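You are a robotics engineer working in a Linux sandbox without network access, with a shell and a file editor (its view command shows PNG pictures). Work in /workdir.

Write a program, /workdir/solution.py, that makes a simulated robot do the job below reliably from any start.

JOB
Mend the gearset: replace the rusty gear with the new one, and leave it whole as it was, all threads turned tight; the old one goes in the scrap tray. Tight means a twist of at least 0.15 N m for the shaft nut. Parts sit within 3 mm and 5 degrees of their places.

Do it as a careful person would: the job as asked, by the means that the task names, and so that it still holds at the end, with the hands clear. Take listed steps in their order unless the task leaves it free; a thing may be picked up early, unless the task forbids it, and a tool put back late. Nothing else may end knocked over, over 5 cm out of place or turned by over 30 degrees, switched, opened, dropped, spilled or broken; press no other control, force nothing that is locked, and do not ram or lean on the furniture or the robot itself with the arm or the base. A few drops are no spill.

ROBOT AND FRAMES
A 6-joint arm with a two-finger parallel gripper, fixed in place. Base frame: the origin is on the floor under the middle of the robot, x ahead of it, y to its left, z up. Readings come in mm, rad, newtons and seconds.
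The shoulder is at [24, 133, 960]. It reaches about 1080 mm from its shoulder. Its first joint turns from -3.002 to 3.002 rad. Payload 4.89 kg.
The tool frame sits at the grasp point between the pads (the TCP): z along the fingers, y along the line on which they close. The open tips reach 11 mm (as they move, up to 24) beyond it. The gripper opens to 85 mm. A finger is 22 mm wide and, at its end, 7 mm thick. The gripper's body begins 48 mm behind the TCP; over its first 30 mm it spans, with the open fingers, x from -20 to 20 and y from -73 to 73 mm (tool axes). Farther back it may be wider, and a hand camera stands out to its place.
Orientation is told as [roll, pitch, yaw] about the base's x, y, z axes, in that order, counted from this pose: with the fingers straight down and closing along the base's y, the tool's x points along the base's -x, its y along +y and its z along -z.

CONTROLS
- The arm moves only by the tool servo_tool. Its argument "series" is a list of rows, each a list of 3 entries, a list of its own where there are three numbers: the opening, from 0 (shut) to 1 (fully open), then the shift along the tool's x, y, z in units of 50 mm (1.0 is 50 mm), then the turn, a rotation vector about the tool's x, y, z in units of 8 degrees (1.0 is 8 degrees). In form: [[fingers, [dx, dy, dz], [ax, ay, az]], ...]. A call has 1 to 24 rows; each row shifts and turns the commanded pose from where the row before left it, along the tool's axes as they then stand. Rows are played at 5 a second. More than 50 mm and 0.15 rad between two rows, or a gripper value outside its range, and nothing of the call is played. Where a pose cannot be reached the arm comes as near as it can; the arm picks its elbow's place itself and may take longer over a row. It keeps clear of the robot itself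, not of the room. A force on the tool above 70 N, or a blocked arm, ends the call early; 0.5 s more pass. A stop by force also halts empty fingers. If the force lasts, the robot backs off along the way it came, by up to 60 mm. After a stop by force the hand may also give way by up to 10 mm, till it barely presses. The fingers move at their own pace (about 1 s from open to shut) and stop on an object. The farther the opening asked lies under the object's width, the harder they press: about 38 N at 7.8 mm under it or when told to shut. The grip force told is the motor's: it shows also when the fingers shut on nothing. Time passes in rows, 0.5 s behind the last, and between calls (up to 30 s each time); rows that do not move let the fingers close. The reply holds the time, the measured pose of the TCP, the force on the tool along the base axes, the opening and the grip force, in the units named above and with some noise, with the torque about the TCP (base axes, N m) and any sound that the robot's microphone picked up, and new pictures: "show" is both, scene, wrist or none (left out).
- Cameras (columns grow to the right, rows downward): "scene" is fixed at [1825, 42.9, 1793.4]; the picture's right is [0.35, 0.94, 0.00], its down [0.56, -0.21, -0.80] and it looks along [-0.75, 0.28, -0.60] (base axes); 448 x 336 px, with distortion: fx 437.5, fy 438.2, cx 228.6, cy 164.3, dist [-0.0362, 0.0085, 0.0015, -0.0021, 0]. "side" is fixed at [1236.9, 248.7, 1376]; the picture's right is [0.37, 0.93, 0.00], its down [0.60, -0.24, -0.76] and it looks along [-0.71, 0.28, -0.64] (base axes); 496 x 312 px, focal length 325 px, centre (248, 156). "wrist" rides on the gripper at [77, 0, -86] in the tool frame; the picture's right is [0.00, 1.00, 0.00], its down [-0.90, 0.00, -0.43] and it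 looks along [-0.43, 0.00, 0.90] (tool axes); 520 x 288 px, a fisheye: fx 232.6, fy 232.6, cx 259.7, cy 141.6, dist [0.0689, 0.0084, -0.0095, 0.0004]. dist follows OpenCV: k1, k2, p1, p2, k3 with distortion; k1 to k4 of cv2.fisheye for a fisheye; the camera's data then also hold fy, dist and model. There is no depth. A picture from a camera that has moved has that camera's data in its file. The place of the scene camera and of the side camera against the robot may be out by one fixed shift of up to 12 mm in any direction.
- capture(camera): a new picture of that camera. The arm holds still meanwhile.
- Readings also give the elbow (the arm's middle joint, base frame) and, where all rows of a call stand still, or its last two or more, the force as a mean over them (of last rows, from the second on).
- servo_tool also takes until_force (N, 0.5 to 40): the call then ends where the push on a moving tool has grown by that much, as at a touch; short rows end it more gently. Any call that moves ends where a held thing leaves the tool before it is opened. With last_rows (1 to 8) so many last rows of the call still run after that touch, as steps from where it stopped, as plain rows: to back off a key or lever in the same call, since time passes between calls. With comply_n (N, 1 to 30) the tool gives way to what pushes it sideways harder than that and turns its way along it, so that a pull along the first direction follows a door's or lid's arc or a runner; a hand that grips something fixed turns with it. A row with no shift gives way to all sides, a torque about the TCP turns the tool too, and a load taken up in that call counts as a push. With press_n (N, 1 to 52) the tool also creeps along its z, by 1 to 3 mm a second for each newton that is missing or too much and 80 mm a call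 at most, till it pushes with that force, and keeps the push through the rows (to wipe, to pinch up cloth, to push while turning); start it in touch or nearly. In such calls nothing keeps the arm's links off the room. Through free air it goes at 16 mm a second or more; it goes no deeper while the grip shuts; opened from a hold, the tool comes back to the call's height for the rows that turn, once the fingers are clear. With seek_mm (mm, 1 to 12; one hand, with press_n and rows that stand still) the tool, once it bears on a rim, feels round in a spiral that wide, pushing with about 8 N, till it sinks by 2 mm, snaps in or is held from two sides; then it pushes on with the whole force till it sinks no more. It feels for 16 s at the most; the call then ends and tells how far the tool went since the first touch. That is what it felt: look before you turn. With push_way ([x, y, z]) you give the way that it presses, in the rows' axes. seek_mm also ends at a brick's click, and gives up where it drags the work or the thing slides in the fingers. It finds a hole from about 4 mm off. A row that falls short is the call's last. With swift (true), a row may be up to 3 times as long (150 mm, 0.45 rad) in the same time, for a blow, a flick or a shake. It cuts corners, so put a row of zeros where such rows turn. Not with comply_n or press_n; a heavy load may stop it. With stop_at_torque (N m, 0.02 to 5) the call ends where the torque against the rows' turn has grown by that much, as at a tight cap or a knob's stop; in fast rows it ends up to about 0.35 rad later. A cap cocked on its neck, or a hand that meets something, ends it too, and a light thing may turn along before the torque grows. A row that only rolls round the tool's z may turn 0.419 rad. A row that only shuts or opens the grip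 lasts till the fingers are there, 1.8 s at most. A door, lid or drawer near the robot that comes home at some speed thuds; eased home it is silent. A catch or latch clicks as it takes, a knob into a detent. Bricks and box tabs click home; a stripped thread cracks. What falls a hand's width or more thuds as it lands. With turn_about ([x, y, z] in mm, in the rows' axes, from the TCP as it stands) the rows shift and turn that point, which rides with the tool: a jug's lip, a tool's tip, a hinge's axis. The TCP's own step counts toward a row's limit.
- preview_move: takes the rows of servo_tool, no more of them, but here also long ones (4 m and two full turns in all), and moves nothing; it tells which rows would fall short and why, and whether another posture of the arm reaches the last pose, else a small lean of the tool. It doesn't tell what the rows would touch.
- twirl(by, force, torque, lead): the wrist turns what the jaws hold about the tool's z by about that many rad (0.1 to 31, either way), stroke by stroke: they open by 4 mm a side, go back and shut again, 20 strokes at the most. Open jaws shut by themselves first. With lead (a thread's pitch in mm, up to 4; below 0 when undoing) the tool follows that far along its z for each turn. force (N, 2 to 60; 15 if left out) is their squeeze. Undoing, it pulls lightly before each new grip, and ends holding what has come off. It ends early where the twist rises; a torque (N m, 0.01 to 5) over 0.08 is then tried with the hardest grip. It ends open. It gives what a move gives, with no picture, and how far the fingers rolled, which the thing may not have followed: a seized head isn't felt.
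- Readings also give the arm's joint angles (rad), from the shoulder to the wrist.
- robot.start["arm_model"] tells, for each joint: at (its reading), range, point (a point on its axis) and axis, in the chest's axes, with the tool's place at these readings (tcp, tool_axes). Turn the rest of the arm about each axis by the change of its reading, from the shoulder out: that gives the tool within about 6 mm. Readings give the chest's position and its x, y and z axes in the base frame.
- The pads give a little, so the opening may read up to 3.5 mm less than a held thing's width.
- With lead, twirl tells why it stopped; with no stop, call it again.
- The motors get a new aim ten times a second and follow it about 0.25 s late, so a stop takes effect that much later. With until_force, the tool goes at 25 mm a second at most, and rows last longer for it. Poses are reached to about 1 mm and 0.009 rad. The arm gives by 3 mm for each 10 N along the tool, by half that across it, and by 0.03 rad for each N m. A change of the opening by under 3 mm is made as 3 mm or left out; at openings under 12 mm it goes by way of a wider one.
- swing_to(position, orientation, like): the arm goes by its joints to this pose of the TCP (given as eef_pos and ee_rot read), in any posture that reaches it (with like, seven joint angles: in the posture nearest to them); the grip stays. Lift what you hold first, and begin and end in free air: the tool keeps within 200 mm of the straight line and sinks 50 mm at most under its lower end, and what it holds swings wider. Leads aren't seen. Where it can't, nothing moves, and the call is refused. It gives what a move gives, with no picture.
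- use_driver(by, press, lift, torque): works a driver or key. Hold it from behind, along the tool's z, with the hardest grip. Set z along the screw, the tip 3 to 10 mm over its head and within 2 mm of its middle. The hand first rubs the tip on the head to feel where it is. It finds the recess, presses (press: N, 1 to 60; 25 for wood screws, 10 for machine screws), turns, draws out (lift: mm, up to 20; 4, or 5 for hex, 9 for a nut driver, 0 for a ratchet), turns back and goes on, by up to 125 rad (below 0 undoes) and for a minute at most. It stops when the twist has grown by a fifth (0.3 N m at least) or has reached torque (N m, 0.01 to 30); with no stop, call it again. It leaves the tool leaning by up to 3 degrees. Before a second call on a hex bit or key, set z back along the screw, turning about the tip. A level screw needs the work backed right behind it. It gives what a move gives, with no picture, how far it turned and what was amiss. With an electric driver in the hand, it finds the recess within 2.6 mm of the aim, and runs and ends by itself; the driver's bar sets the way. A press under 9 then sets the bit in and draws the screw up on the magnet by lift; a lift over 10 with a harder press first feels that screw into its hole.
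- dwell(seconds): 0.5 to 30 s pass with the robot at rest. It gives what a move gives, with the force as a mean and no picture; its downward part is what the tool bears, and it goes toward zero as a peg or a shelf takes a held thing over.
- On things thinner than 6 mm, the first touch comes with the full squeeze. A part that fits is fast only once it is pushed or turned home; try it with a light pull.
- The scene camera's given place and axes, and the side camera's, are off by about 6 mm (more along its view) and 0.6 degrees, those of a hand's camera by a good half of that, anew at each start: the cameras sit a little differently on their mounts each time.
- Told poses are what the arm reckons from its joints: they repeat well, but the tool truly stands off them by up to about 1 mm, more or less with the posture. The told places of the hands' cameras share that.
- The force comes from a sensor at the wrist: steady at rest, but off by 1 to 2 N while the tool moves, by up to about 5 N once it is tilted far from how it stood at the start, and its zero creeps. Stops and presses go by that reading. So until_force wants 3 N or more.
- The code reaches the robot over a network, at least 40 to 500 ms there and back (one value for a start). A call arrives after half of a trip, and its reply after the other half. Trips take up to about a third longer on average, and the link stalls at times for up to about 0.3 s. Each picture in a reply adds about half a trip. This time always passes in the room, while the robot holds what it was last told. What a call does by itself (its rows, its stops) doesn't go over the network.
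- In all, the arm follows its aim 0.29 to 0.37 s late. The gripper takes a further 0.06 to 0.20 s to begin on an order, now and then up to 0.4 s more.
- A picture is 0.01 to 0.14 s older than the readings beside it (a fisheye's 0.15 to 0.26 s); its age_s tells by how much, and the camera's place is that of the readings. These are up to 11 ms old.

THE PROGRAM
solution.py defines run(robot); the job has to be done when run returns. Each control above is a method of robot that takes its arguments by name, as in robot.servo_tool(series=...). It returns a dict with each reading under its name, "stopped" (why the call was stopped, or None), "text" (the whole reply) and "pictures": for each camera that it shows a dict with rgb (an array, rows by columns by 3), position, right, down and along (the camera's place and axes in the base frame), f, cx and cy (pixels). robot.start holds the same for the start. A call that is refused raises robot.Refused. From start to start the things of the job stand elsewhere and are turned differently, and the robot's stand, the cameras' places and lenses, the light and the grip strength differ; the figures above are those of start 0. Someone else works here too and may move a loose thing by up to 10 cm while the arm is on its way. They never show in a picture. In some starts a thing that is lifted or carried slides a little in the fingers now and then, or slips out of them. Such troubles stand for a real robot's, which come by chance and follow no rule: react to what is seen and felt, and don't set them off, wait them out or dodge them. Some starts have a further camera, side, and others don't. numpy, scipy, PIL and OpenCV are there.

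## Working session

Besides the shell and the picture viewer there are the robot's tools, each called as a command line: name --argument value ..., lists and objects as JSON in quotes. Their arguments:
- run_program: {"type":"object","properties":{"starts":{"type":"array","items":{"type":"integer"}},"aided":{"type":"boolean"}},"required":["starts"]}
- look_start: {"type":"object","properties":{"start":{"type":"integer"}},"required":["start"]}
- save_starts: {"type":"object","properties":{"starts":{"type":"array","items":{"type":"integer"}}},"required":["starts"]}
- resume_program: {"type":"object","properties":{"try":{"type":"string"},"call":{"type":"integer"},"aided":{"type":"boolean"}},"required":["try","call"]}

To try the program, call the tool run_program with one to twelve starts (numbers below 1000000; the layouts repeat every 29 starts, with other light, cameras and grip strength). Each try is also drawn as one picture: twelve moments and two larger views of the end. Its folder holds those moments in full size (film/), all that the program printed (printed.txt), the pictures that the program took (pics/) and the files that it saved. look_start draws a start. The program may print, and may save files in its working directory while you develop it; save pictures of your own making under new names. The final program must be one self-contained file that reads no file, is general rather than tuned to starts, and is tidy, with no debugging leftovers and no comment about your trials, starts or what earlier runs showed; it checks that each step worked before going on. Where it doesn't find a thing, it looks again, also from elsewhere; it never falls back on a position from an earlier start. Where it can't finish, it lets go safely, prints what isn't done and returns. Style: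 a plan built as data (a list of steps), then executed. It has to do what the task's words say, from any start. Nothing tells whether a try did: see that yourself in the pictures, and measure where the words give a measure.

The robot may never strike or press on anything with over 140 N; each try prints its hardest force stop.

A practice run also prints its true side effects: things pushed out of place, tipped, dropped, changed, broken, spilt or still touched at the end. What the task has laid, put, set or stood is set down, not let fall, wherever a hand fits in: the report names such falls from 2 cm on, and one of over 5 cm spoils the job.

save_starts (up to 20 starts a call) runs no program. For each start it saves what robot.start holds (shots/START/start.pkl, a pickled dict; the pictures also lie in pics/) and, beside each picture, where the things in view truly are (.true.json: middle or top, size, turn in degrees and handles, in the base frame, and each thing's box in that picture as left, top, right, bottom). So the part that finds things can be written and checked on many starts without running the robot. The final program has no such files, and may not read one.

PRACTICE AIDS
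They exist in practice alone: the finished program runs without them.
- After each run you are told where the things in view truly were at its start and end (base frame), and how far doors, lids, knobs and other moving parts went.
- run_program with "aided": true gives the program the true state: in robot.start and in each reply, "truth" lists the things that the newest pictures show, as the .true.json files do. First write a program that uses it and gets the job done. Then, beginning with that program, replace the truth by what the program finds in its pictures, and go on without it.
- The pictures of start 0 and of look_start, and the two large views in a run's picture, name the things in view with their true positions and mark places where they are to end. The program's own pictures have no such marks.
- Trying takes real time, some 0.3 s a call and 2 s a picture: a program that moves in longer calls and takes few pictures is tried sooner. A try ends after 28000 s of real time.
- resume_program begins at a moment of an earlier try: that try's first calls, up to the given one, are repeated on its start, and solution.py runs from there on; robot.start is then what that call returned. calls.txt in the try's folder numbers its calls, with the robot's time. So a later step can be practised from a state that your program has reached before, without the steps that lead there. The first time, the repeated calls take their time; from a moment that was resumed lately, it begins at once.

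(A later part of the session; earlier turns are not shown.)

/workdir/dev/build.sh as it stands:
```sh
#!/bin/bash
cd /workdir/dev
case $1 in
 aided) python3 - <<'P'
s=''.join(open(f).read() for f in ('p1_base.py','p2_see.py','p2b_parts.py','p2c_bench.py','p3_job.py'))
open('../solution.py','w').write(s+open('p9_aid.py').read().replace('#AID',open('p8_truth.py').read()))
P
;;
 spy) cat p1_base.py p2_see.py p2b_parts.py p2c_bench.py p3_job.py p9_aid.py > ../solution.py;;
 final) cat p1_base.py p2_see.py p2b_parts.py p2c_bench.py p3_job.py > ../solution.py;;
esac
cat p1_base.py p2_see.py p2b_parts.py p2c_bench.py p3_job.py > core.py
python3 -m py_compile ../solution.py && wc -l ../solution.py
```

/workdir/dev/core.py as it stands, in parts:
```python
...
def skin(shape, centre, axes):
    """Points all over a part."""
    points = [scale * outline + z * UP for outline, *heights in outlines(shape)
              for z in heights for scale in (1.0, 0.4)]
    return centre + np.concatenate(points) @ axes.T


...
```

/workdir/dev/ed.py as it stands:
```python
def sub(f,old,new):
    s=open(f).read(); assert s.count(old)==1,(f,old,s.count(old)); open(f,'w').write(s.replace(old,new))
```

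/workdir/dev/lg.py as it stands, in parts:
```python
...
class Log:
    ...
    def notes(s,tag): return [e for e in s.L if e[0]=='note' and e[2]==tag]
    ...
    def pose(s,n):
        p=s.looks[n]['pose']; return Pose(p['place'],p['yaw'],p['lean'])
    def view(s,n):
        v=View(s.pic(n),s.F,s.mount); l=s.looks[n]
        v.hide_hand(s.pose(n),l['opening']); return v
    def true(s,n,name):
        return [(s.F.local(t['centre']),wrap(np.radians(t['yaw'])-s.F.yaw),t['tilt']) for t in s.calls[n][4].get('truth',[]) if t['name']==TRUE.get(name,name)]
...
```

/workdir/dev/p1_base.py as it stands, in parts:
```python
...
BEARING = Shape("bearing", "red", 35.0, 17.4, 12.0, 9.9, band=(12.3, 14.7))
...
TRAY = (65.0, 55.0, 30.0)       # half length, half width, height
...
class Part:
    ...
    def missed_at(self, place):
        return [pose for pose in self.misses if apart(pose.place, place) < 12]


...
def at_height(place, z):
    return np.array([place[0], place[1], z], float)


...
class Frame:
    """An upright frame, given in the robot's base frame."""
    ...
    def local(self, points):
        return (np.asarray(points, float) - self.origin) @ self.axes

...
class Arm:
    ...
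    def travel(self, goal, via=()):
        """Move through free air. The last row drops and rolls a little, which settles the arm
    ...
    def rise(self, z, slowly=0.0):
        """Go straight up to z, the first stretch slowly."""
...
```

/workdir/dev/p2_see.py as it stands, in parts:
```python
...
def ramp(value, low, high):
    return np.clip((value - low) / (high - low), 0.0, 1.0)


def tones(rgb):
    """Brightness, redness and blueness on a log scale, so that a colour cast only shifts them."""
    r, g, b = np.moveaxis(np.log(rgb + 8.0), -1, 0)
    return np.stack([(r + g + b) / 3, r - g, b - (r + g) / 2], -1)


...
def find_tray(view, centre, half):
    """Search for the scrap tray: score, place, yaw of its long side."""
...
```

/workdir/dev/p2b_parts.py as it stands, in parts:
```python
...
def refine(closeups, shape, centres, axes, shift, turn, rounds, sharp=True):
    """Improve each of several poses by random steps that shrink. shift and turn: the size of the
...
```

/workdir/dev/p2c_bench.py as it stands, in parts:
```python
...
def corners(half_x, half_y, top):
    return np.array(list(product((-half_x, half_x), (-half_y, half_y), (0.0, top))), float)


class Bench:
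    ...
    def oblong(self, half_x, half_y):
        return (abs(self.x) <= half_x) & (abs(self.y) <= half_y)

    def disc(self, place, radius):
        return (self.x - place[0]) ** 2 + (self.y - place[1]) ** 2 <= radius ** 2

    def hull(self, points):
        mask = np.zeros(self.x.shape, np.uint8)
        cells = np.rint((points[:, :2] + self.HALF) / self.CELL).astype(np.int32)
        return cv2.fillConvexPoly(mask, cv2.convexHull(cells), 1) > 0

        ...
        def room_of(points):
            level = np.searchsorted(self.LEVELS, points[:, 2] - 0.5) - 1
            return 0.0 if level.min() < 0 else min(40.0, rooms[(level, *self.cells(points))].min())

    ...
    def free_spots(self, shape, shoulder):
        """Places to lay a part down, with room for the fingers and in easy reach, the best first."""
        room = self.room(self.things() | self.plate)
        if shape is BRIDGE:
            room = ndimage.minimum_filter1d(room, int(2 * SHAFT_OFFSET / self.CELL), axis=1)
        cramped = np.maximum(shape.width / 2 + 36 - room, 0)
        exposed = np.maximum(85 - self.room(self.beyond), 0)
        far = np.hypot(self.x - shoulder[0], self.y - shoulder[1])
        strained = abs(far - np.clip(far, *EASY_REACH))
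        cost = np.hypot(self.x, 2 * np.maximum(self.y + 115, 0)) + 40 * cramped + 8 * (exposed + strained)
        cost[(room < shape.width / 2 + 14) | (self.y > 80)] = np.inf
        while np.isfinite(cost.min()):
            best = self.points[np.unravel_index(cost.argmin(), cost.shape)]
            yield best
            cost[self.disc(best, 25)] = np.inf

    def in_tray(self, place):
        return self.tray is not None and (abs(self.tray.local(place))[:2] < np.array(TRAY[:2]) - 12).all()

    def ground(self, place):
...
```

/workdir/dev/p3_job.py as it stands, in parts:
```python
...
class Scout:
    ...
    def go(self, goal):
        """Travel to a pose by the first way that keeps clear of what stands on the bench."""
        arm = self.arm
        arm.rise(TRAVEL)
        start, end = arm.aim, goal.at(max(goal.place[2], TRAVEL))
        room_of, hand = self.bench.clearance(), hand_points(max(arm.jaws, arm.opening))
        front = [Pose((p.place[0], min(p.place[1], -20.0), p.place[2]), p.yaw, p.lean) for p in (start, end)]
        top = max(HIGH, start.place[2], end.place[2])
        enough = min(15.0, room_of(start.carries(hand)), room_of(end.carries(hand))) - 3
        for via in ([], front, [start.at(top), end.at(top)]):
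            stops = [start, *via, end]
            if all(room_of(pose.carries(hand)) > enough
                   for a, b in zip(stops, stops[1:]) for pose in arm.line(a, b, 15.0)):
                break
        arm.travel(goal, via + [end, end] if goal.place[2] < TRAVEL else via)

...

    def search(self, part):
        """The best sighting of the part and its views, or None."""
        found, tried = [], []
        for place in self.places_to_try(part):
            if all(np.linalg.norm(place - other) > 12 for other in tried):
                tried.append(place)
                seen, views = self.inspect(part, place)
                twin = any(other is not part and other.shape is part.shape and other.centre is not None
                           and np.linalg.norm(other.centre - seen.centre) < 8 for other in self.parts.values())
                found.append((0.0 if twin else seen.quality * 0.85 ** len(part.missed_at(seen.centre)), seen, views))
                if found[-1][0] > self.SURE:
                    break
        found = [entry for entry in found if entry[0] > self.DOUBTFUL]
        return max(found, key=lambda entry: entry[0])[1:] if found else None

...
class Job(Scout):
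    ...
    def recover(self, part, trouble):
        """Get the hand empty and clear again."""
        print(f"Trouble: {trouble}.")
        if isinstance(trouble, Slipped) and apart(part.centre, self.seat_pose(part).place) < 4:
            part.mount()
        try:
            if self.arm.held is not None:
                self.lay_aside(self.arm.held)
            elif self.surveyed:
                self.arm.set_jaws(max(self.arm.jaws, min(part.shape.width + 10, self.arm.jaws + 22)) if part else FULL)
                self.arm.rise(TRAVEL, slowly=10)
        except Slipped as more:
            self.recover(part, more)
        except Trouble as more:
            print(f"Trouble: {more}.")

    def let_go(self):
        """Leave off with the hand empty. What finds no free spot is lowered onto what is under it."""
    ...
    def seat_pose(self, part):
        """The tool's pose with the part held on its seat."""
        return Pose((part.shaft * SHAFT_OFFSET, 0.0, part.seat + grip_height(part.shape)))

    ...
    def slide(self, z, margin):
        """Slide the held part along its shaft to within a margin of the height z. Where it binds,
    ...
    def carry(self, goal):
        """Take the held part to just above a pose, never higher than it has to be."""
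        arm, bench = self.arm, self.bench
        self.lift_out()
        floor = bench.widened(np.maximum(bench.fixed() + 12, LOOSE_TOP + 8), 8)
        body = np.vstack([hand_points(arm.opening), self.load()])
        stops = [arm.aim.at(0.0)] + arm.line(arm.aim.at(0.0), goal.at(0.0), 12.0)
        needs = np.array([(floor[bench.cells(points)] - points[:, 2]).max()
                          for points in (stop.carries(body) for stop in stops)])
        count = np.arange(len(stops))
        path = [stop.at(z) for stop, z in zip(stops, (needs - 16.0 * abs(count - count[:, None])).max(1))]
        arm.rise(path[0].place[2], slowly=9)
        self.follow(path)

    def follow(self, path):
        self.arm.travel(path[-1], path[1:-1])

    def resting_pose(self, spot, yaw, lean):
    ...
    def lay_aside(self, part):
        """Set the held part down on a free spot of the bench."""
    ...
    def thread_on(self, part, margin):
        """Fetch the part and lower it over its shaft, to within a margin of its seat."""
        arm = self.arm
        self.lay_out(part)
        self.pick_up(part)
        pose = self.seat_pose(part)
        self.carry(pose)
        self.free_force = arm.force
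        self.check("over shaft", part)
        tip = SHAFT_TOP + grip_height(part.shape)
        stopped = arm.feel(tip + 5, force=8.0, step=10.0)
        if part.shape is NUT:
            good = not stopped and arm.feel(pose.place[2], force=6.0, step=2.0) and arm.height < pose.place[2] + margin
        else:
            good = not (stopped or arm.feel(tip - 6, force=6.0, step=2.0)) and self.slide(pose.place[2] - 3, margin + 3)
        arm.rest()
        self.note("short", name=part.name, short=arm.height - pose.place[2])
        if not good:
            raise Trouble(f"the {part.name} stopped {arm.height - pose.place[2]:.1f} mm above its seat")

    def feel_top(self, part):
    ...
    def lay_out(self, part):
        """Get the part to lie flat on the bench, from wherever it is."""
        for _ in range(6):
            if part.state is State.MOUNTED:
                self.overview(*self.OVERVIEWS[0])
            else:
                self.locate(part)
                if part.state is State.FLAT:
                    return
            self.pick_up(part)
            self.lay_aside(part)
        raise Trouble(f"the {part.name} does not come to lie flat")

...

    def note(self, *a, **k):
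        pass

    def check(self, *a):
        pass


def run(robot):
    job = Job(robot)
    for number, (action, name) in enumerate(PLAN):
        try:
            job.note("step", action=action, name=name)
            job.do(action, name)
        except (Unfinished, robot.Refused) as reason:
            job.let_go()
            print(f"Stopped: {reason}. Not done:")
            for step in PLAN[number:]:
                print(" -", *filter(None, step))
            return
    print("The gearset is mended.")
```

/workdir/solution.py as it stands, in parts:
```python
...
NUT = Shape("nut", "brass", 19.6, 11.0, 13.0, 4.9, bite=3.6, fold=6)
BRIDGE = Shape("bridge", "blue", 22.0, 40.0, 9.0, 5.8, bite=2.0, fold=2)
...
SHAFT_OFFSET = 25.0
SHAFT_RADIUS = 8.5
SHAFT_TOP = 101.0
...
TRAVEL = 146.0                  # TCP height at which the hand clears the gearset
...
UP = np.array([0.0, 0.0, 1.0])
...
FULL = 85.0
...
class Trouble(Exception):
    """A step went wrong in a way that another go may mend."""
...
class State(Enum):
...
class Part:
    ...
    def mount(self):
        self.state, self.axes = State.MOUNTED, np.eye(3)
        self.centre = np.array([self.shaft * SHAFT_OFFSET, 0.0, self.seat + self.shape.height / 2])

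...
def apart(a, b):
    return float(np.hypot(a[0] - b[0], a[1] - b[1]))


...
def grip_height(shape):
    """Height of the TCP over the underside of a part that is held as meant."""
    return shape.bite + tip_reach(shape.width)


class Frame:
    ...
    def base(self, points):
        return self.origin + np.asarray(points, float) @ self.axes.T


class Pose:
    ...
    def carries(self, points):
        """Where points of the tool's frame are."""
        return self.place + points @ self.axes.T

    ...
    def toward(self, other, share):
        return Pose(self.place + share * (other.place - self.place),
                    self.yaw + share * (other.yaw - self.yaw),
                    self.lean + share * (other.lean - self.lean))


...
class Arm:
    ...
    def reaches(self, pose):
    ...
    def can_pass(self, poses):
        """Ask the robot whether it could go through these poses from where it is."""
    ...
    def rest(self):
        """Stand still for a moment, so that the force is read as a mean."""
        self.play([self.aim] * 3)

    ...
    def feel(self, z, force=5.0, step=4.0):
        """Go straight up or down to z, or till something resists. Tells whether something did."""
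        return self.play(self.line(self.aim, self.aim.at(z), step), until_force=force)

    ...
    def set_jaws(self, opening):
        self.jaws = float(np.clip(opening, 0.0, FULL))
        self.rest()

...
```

```bash
cd /workdir/dev && python3 - <<'P'
from lg import *
import glob
for d in sorted(glob.glob('/workdir/runs/021_*')):
    g=Log(d)
    trays=g.notes('tray')
    for e in g.notes('inspect'):
        if 'bearing' not in e[3]['name']: continue
        t=[x for x in trays if x[1]<=e[1] and x[3]['score']>0.55][-1][3]
        T=Frame(at_height(t['place'],0),t['yaw'])
        c,ax,q=e[3]['seen']
        l=T.local(c)
        if (abs(l[:2])<np.array(TRAY[:2])+30).all():
            pts=T.local(skin(BEARING,c,ax)); low=pts[:,2]<TRAY[2]-3
            depth=(np.array(TRAY[:2])-abs(pts[:,:2])).min(1)
            tr=g.true(e[1],e[3]['name'])
            print(d[-8:],e[1],l,'tilt%.0f'%np.degrees(np.arccos(ax[2,2])),'q%.2f'%q,'in %.2f out %.2f'%((low&(depth>3)).mean(),(low&(depth<-1)).mean()),'err',min([round(np.linalg.norm(p-c)) for p,_,_ in tr] or [-1]))
P
```

```text
start125 688 [-58.1  34.9  26.2] tilt86 q0.20 in 0.26 out 0.00 err -1
start125 700 [48.6 37.1 33.9] tilt46 q0.16 in 0.17 out 0.00 err -1
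start125 713 [ 46.9 -43.6  32.5] tilt39 q0.16 in 0.17 out 0.03 err -1
start125 734 [20.9 45.4 28. ] tilt92 q0.17 in 0.43 out 0.00 err -1
start125 747 [  2.9 -52.6  17.6] tilt90 q0.15 in 0.43 out 0.43 err -1
start125 759 [61.6  5.2 20.7] tilt83 q0.10 in 0.41 out 0.35 err -1
start125 788 [-59.4  34.7  19.4] tilt81 q0.18 in 0.41 out 0.18 err -1
start125 820 [-58.   36.3  27.3] tilt87 q0.20 in 0.24 out 0.00 err -1
start125 832 [50.4 37.  33.7] tilt46 q0.15 in 0.18 out 0.01 err -1
start125 845 [ 46.6 -44.3  31.9] tilt38 q0.16 in 0.17 out 0.03 err -1
start125 859 [18.6 10.6 10.9] tilt84 q0.08 in 0.94 out 0.00 err -1
start125 872 [-19.4 -38.9  -3.8] tilt66 q0.10 in 1.00 out 0.00 err -1
start125 895 [-2.2 46.2 25.2] tilt91 q0.17 in 0.31 out 0.00 err -1
start125 908 [14.4 52.2 15.3] tilt60 q0.14 in 0.41 out 0.29 err -1
start125 920 [ 60.3 -12.   18.7] tilt86 q0.12 in 0.42 out 0.29 err -1
start125 950 [-7.7 44.8 23.5] tilt62 q0.11 in 0.50 out 0.06 err -1
start125 983 [-57.5  31.   28.4] tilt84 q0.20 in 0.24 out 0.00 err -1
start125 995 [48.4 33.5 34.7] tilt46 q0.16 in 0.18 out 0.00 err -1
start125 1007 [ 61.2 -27.1  18.8] tilt99 q0.14 in 0.42 out 0.40 err -1
start125 1019 [ 6.8 33.5 36.1] tilt47 q0.16 in 0.11 out 0.00 err -1
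start125 1040 [-5.7 49.6 11. ] tilt67 q0.13 in 0.54 out 0.21 err -1
start125 1052 [44.  41.5  4.5] tilt64 q0.17 in 0.94 out 0.00 err -1
start125 1064 [-57.9   6.3  17.6] tilt90 q0.10 in 0.43 out 0.00 err -1
start125 1090 [40.6 43.7 23.7] tilt100 q0.14 in 0.56 out 0.00 err -1
start125 1121 [52.  42.6 17.6] tilt90 q0.14 in 0.67 out 0.08 err -1
start125 1133 [-58.   30.4  27.7] tilt92 q0.13 in 0.25 out 0.00 err -1
start125 1145 [ 53.6 -25.3  38. ] tilt62 q0.10 in 0.08 out 0.03 err -1
start125 1157 [ 5.2 34.3 33.9] tilt44 q0.14 in 0.22 out 0.00 err -1
start125 1179 [-5.1 49.7 10.9] tilt68 q0.13 in 0.53 out 0.22 err -1
start125 1191 [41.  41.7  4.2] tilt64 q0.18 in 0.93 out 0.00 err -1
start125 1203 [ 54.6 -10.6  37.1] tilt62 q0.11 in 0.08 out 0.04 err -1
start125 1231 [61.5 31.7 21.7] tilt107 q0.19 in 0.42 out 0.30 err -1
start125 1264 [51.4 42.5 17.6] tilt90 q0.13 in 0.69 out 0.06 err -1
start125 1276 [-58.1  24.7  28. ] tilt94 q0.16 in 0.25 out 0.00 err -1
start125 1288 [ 53.7 -26.7  36.3] tilt61 q0.08 in 0.08 out 0.04 err -1
start125 1300 [ 0.8 34.2 33.7] tilt44 q0.14 in 0.23 out 0.00 err -1
start125 1322 [-5.5 49.7 11.3] tilt68 q0.13 in 0.54 out 0.21 err -1
start125 1335 [37.8 44.7  9.8] tilt65 q0.17 in 0.79 out 0.05 err -1
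start125 1347 [60.6  6.1 18.4] tilt88 q0.11 in 0.42 out 0.41 err -1
start125 1375 [61.2 30.9 19.1] tilt98 q0.21 in 0.42 out 0.41 err -1
start125 1408 [-50.7  43.7  17.6] tilt90 q0.13 in 0.68 out 0.08 err -1
start125 1420 [61.2 27.8 21.5] tilt79 q0.18 in 0.39 out 0.32 err -1
start125 1432 [ 43.1 -57.5  21.7] tilt68 q0.19 in 0.16 out 0.36 err -1
start125 1445 [14.  42.1 27.6] tilt83 q0.17 in 0.48 out 0.00 err -1
start125 1468 [-7.  42.  12.3] tilt94 q0.15 in 0.92 out 0.00 err -1
start125 1480 [16.7 42.6 17.6] tilt90 q0.12 in 0.85 out 0.00 err -1
start125 1492 [50.9  0.  35.2] tilt45 q0.10 in 0.16 out 0.00 err -1
start125 1523 [ 23.8 -52.7  11.9] tilt91 q0.14 in 0.46 out 0.46 err -1
start125 1554 [-58.6  36.1  13.4] tilt93 q0.18 in 0.42 out 0.04 err -1
start125 1566 [60.3 29.7 27.8] tilt88 q0.15 in 0.25 out 0.23 err -1
start125 1579 [ 54.2 -15.8  37.3] tilt63 q0.14 in 0.08 out 0.05 err -1
start125 1603 [-2.6 45.1 17.6] tilt90 q0.14 in 0.85 out 0.00 err -1
start125 1615 [17.9 52.4 13.6] tilt61 q0.14 in 0.44 out 0.30 err -1
start125 1627 [60.4 -9.1 18.7] tilt94 q0.09 in 0.42 out 0.34 err -1
```

```bash
cd /workdir/dev && mkdir -p old/c4 && cp p*.py build.sh old/c4/ && python3 - <<'P'
from ed import sub
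sub('p3_job.py','''        arm.rise(path[0].place[2], slowly=9)
''','''        arm.rise(path[0].place[2])
''')
sub('p3_job.py','''                twin = any(other is not part and other.shape is part.shape and other.centre is not None
                           and np.linalg.norm(other.centre - seen.centre) < 8 for other in self.parts.values())
                found.append((0.0 if twin else seen.quality * 0.85 ** len(part.missed_at(seen.centre)), seen, views))
                if found[-1][0] > self.SURE:
''','''                found.append((self.trust(part, seen), seen, views))
                if found[-1][0] > self.SURE:
''')
sub('p3_job.py','''    def search(self, part):
''','''    def trust(self, part, seen):
        """The quality of a sighting, less where it may well be of something else."""
        twin = any(other is not part and other.shape is part.shape and other.centre is not None
                   and np.linalg.norm(other.centre - seen.centre) < 8 for other in self.parts.values())
        red_on_red = part.shape.colour == "red" and self.bench.in_tray(seen.centre, margin=-15.0)
        if twin or (red_on_red and seen.quality < self.SURE):
            return 0.0
        return seen.quality * 0.85 ** len(part.missed_at(seen.centre))

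    def search(self, part):
''')
sub('p2c_bench.py','''    def in_tray(self, place):
        return self.tray is not None and (abs(self.tray.local(place))[:2] < np.array(TRAY[:2]) - 12).all()
''','''    def in_tray(self, place, margin=12.0):
        return self.tray is not None and (abs(self.tray.local(place))[:2] + margin < TRAY[:2]).all()
''')
sub('p3_job.py','''        except (Unfinished, robot.Refused) as reason:
            job.let_go()
''','''        except Exception as reason:     # whatever ends the job, the hand is emptied first
            job.let_go()
''')
P
cat > strip.py <<'P'
import re
s=''.join(open(f).read() for f in ('p1_base.py','p2_see.py','p2b_parts.py','p2c_bench.py','p3_job.py'))
def cut(old,new=''):
    global s
    assert s.count(old)==1,old
    s=s.replace(old,new)
cut('''
    def note(self, *a, **k):
        pass

    def check(self, *a):
        pass
''')
cut('''        self.follow(path)

    def follow(self, path):
        self.arm.travel(path[-1], path[1:-1])
''','''        arm.travel(path[-1], path[1:-1])
''')
s=''.join(l for l in s.splitlines(True) if not re.match(r'\s*(self|job)\.(note|check)\(',l))
open('../solution.py','w').write(s)
P
sed -i 's|^ final).*| final) python3 strip.py;;|' build.sh && ./build.sh final && awk 'length>110{print FILENAME":"FNR": "length}' ../solution.py; python3 -m pyflakes ../solution.py 2>&1 | head; python3 -m pycodestyle --max-line-length=120 ../solution.py 2>&1 | head
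```

```text
1751 ../solution.py
../solution.py:614: 114
../solution.py:638: 115
../solution.py:639: 111
../solution.py:661: 125
../solution.py:731: 116
../solution.py:758: 112
../solution.py:763: 114
../solution.py:813: 122
../solution.py:825: 115
../solution.py:831: 116
../solution.py:888: 113
../solution.py:978: 113
../solution.py:995: 119
../solution.py:1066: 131
../solution.py:1071: 111
../solution.py:1143: 121
../solution.py:1195: 111
../solution.py:1222: 111
../solution.py:1270: 120
../solution.py:1403: 119
../solution.py:1446: 132
../solution.py:1529: 111
../solution.py:1541: 118
../solution.py:1643: 119
../solution.py:1645: 120
python3.13: No module named pyflakes
python3.13: No module named pycodestyle
```

```bash
cd /workdir/dev && cat > lint.py <<'P'
import ast,re,sys
src=open('../solution.py').read(); t=ast.parse(src)
names=[n.id for n in ast.walk(t) if isinstance(n,ast.Name) and isinstance(n.ctx,ast.Load)]+[n.attr for n in ast.walk(t) if isinstance(n,ast.Attribute) and isinstance(n.ctx,ast.Load)]
strs=[n.value for n in ast.walk(t) if isinstance(n,ast.Constant) and isinstance(n.value,str)]
for n in ast.walk(t):
    if isinstance(n,(ast.FunctionDef,ast.ClassDef)) and n.name not in names and n.name not in strs and not n.name.startswith('__'): print('unused def',n.name)
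    if isinstance(n,(ast.Import,ast.ImportFrom)):
        for a in n.names:
            if (a.asname or a.name) not in names: print('unused import',a.name)
    if isinstance(n,ast.Attribute) and isinstance(n.ctx,ast.Store) and n.attr not in names: print('unused attr',n.attr,n.lineno)
    if isinstance(n,ast.FunctionDef):
        loads={x.id for x in ast.walk(n) if isinstance(x,ast.Name) and isinstance(x.ctx,ast.Load)}
        for x in ast.walk(n):
            if isinstance(x,ast.Name) and isinstance(x.ctx,ast.Store) and x.id not in loads and x.id!='_': print('unused var',n.name,x.id,x.lineno)
            if isinstance(x,ast.arg) and x.arg not in loads and x.arg!='self': print('unused arg',n.name,x.arg)
for b in [t]+[c for c in t.body if isinstance(c,ast.ClassDef)]:
  for n in b.body:
    if isinstance(n,ast.Assign):
        for x in ast.walk(n):
            if isinstance(x,ast.Name) and isinstance(x.ctx,ast.Store) and x.id not in names: print('unused const',x.id)
for i,l in enumerate(src.split('\n'),1):
    if len(l)>112: print(i,len(l),l.strip())
P
python3 lint.py
```

```text
614 114 slope = np.sqrt(sum(ndimage.gaussian_gradient_magnitude(layer, 0.7) ** 2 for layer in (light, red, blue)))
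638 115 seen = [ndimage.binary_erosion(top.seen & (top.tones[..., 1] < 0.3), iterations=3) & off_plate for top in tops]
661 125 return np.maximum(ramp(-light, 0.15, 0.35) * ramp(blue, 0.04, 0.12), ramp(-light, 0.8, 1.1)) * ramp(vivid, 0.4, 0.28)
731 116 pieces += [(middle + face * shape.height / 2, run, face, 0 * UP, way * wall, 0.0) for face in (UP, -UP)]
763 114 self.sharp[way] += share * ((1 - by_colour) * edge - by_colour * np.clip(step[..., 3], -1.0, 0.5))
813 122 postures = [(0, 0, spin / 2) for spin in range(0, 360, 30) if shape is BRIDGE or spin < (120 if shape is NUT else 30)]
825 115 centres, axes, quality = refine(closeups, shape, centres[:4], axes[:4], (0.5, 0.5, 0.8), (0.06, 0.06, 0.1), 14)
831 116 axes = Rotation.from_euler("ZYZ", [(way, tilt, 0.0) for way in np.radians(np.arange(0, 360, 22.5))]).as_matrix()
888 113 points = [(x * wide, side * y, tip - up) for up, wide, span in layers for x in (-1, 0, 1) for side in (-1, 1)
978 113 area = self.oblong(shape.radius, 15) if shape is BRIDGE else self.disc(part.centre, shape.radius)
995 119 outside, inside = (self.hull(self.tray.base(corners(TRAY[0] + by, TRAY[1] + by, 0))) for by in (1, -6))
1066 131 discs = [np.float32(ramp(shape.radius + more - away, -3, 3)) for more in ((9, 26) if shape.colour == "steel" else (2, 16))]
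1143 121 if (arm.reaches(pose) and all(room_of(pose.toward(above, share).carries(hand)) > 14 for share in (0, 0.5, 1))
1270 120 score, place, yaw = max((find_tray(view, view.place, (330, 330)) for view in views), key=lambda found: found[0])
1403 119 self.arm.set_jaws(max(self.arm.jaws, min(part.shape.width + 10, self.arm.jaws + 22)) if part else FULL)
1446 132 sides = [(y, shape.width, 0.0), (x, 2 * shape.radius, 6.0)] if shape is BRIDGE else [(np.hypot(x, y), shape.width, 0.0)]
1541 118 near = min(apart(point, (x, 0)) for point in points for x in (-SHAFT_OFFSET, SHAFT_OFFSET)) < SHAFT_RADIUS + 8
1643 119 good = not stopped and arm.feel(pose.place[2], force=6.0, step=2.0) and arm.height < pose.place[2] + margin
1645 120 good = not (stopped or arm.feel(tip - 6, force=6.0, step=2.0)) and self.slide(pose.place[2] - 3, margin + 3)
```

```bash
cd /workdir/dev && python3 - <<'P'
from ed import sub
sub('p2_see.py','''        slope = np.sqrt(sum(ndimage.gaussian_gradient_magnitude(layer, 0.7) ** 2 for layer in (light, red, blue)))
''','''        slope = np.sqrt(sum(ndimage.gaussian_gradient_magnitude(layer, 0.7) ** 2
                            for layer in (light, red, blue)))
''')
sub('p2_see.py','''    seen = [ndimage.binary_erosion(top.seen & (top.tones[..., 1] < 0.3), iterations=3) & off_plate for top in tops]
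''','''    seen = [ndimage.binary_erosion(top.seen & (top.tones[..., 1] < 0.3), iterations=3) & off_plate
            for top in tops]
''')
sub('p2b_parts.py','''        return np.maximum(ramp(-light, 0.15, 0.35) * ramp(blue, 0.04, 0.12), ramp(-light, 0.8, 1.1)) * ramp(vivid, 0.4, 0.28)
''','''        dark = np.maximum(ramp(-light, 0.15, 0.35) * ramp(blue, 0.04, 0.12), ramp(-light, 0.8, 1.1))
        return dark * ramp(vivid, 0.4, 0.28)
''')
sub('p2b_parts.py','''            pieces += [(middle + face * shape.height / 2, run, face, 0 * UP, way * wall, 0.0) for face in (UP, -UP)]
''','''            pieces += [(middle + face * shape.height / 2, run, face, 0 * UP, way * wall, 0.0)
                       for face in (UP, -UP)]
''')
sub('p2b_parts.py','''                self.sharp[way] += share * ((1 - by_colour) * edge - by_colour * np.clip(step[..., 3], -1.0, 0.5))
''','''                colour_edge = -np.clip(step[..., 3], -1.0, 0.5)
                self.sharp[way] += share * ((1 - by_colour) * edge + by_colour * colour_edge)
''')
sub('p2b_parts.py','''    postures = [(0, 0, spin / 2) for spin in range(0, 360, 30) if shape is BRIDGE or spin < (120 if shape is NUT else 30)]
''','''    postures = [(0, 0, spin) for spin in range(0, {BRIDGE: 180, NUT: 60}.get(shape, 15), 15)]
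''')
sub('p2b_parts.py','''    centres, axes, quality = refine(closeups, shape, centres[:4], axes[:4], (0.5, 0.5, 0.8), (0.06, 0.06, 0.1), 14)
''','''    centres, axes, quality = refine(closeups, shape, centres[:4], axes[:4],
                                    (0.5, 0.5, 0.8), (0.06, 0.06, 0.1), 14)
''')
sub('p2b_parts.py','''    axes = Rotation.from_euler("ZYZ", [(way, tilt, 0.0) for way in np.radians(np.arange(0, 360, 22.5))]).as_matrix()
''','''    postures = [(way, tilt, 0.0) for way in np.radians(np.arange(0, 360, 22.5))]
    axes = Rotation.from_euler("ZYZ", postures).as_matrix()
''')
sub('p2c_bench.py','''    points = [(x * wide, side * y, tip - up) for up, wide, span in layers for x in (-1, 0, 1) for side in (-1, 1)
              for y in ((half, span) if up < 50 else np.linspace(0, span, 4))]
''','''    points = [(x * wide, side * y, tip - up)
              for up, wide, span in layers for x in (-1, 0, 1) for side in (-1, 1)
              for y in ((half, span) if up < 50 else np.linspace(0, span, 4))]
''')
sub('p2c_bench.py','''            if part.state is State.MOUNTED:
                shape = part.shape
                area = self.oblong(shape.radius, 15) if shape is BRIDGE else self.disc(part.centre, shape.radius)
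                solids.append((area, part.seat + shape.height))
''','''            if part.state is State.MOUNTED:
                radius = part.shape.radius
                area = self.oblong(radius, 15) if part.shape is BRIDGE else self.disc(part.centre, radius)
                solids.append((area, part.seat + part.shape.height))
''')
sub('p2c_bench.py','''                outside, inside = (self.hull(self.tray.base(corners(TRAY[0] + by, TRAY[1] + by, 0))) for by in (1, -6))
''','''                outside, inside = (self.hull(self.tray.base(corners(TRAY[0] + by, TRAY[1] + by, 0)))
                                   for by in (1, -6))
''')
sub('p2c_bench.py','''        discs = [np.float32(ramp(shape.radius + more - away, -3, 3)) for more in ((9, 26) if shape.colour == "steel" else (2, 16))]
''','''        margins = (9, 26) if shape.colour == "steel" else (2, 16)
        discs = [np.float32(ramp(shape.radius + margin - away, -3, 3)) for margin in margins]
''')
sub('p3_job.py','''            if (arm.reaches(pose) and all(room_of(pose.toward(above, share).carries(hand)) > 14 for share in (0, 0.5, 1))
                    and arm.can_pass([above, pose])):
''','''            rooms = (room_of(pose.toward(above, share).carries(hand)) for share in (0, 0.5, 1))
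            if arm.reaches(pose) and min(rooms) > 14 and arm.can_pass([above, pose]):
''')
sub('p3_job.py','''        score, place, yaw = max((find_tray(view, view.place, (330, 330)) for view in views), key=lambda found: found[0])
''','''        score, place, yaw = max((find_tray(view, view.place, (330, 330)) for view in views),
                                key=lambda found: found[0])
''')
sub('p3_job.py','''        print(f"Trouble: {trouble}.")
        if isinstance(trouble, Slipped) and apart(part.centre, self.seat_pose(part).place) < 4:
            part.mount()
        try:
            if self.arm.held is not None:
                self.lay_aside(self.arm.held)
            elif self.surveyed:
                self.arm.set_jaws(max(self.arm.jaws, min(part.shape.width + 10, self.arm.jaws + 22)) if part else FULL)
                self.arm.rise(TRAVEL, slowly=10)
''','''        arm = self.arm
        print(f"Trouble: {trouble}.")
        if isinstance(trouble, Slipped) and apart(part.centre, self.seat_pose(part).place) < 4:
            part.mount()
        try:
            if arm.held is not None:
                self.lay_aside(arm.held)
            elif self.surveyed:
                arm.set_jaws(max(arm.jaws, min(part.shape.width + 10, arm.jaws + 22)) if part else FULL)
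                arm.rise(TRAVEL, slowly=10)
''')
sub('p3_job.py','''            sides = [(y, shape.width, 0.0), (x, 2 * shape.radius, 6.0)] if shape is BRIDGE else [(np.hypot(x, y), shape.width, 0.0)]
''','''            if shape is BRIDGE:
                sides = [(y, shape.width, 0.0), (x, 2 * shape.radius, 6.0)]
            else:
                sides = [(np.hypot(x, y), shape.width, 0.0)]
''')
sub('p3_job.py','''        near = min(apart(point, (x, 0)) for point in points for x in (-SHAFT_OFFSET, SHAFT_OFFSET)) < SHAFT_RADIUS + 8
        if near and way > 2 and not self.slide(start + way, 1.5):
''','''        from_shafts = min(apart(point, (x, 0)) for point in points for x in (-SHAFT_OFFSET, SHAFT_OFFSET))
        if from_shafts < SHAFT_RADIUS + 8 and way > 2 and not self.slide(start + way, 1.5):
''')
sub('p3_job.py','''        tip = SHAFT_TOP + grip_height(part.shape)
        stopped = arm.feel(tip + 5, force=8.0, step=10.0)
        if part.shape is NUT:
            good = not stopped and arm.feel(pose.place[2], force=6.0, step=2.0) and arm.height < pose.place[2] + margin
        else:
            good = not (stopped or arm.feel(tip - 6, force=6.0, step=2.0)) and self.slide(pose.place[2] - 3, margin + 3)
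        arm.rest()
        self.note("short", name=part.name, short=arm.height - pose.place[2])
        if not good:
            raise Trouble(f"the {part.name} stopped {arm.height - pose.place[2]:.1f} mm above its seat")
''','''        tip, seat = SHAFT_TOP + grip_height(part.shape), pose.place[2]
        if arm.feel(tip + 5, force=8.0, step=10.0):
            good = False
        elif part.shape is NUT:
            good = arm.feel(seat, force=6.0, step=2.0) and arm.height < seat + margin
        else:
            good = not arm.feel(tip - 6, force=6.0, step=2.0) and self.slide(seat - 3, margin + 3)
        arm.rest()
        self.note("short", name=part.name, short=arm.height - seat)
        if not good:
            raise Trouble(f"the {part.name} stopped {arm.height - seat:.1f} mm above its seat")
''')
P
./build.sh final && python3 lint.py; grep -n "note\b\|note(\|check(\|print(" ../solution.py; python3 -c "
import sys; sys.path.insert(0,'/workdir'); import solution as s
for sh in (s.BRIDGE,s.NUT,s.RING):
    print([(0, 0, spin / 2) for spin in range(0, 360, 30) if sh is s.BRIDGE or spin < (120 if sh is s.NUT else 30)]==[(0, 0, spin) for spin in range(0, {s.BRIDGE: 180, s.NUT: 60}.get(sh, 15), 15)])"
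```

```text
1767 ../solution.py
993:    def footprint(self, part):
1001:            known = [self.footprint(part) for part in self.parts.values() if part.state is State.FLAT]
1408:        print(f"Trouble: {trouble}.")
1420:            print(f"Trouble: {more}.")
1472:        room_of = self.bench.clearance(self.bench.footprint(part))
1763:            print(f"Stopped: {reason}. Not done:")
1765:                print(" -", *filter(None, step))
1767:    print("The gearset is mended.")
True
True
True
```

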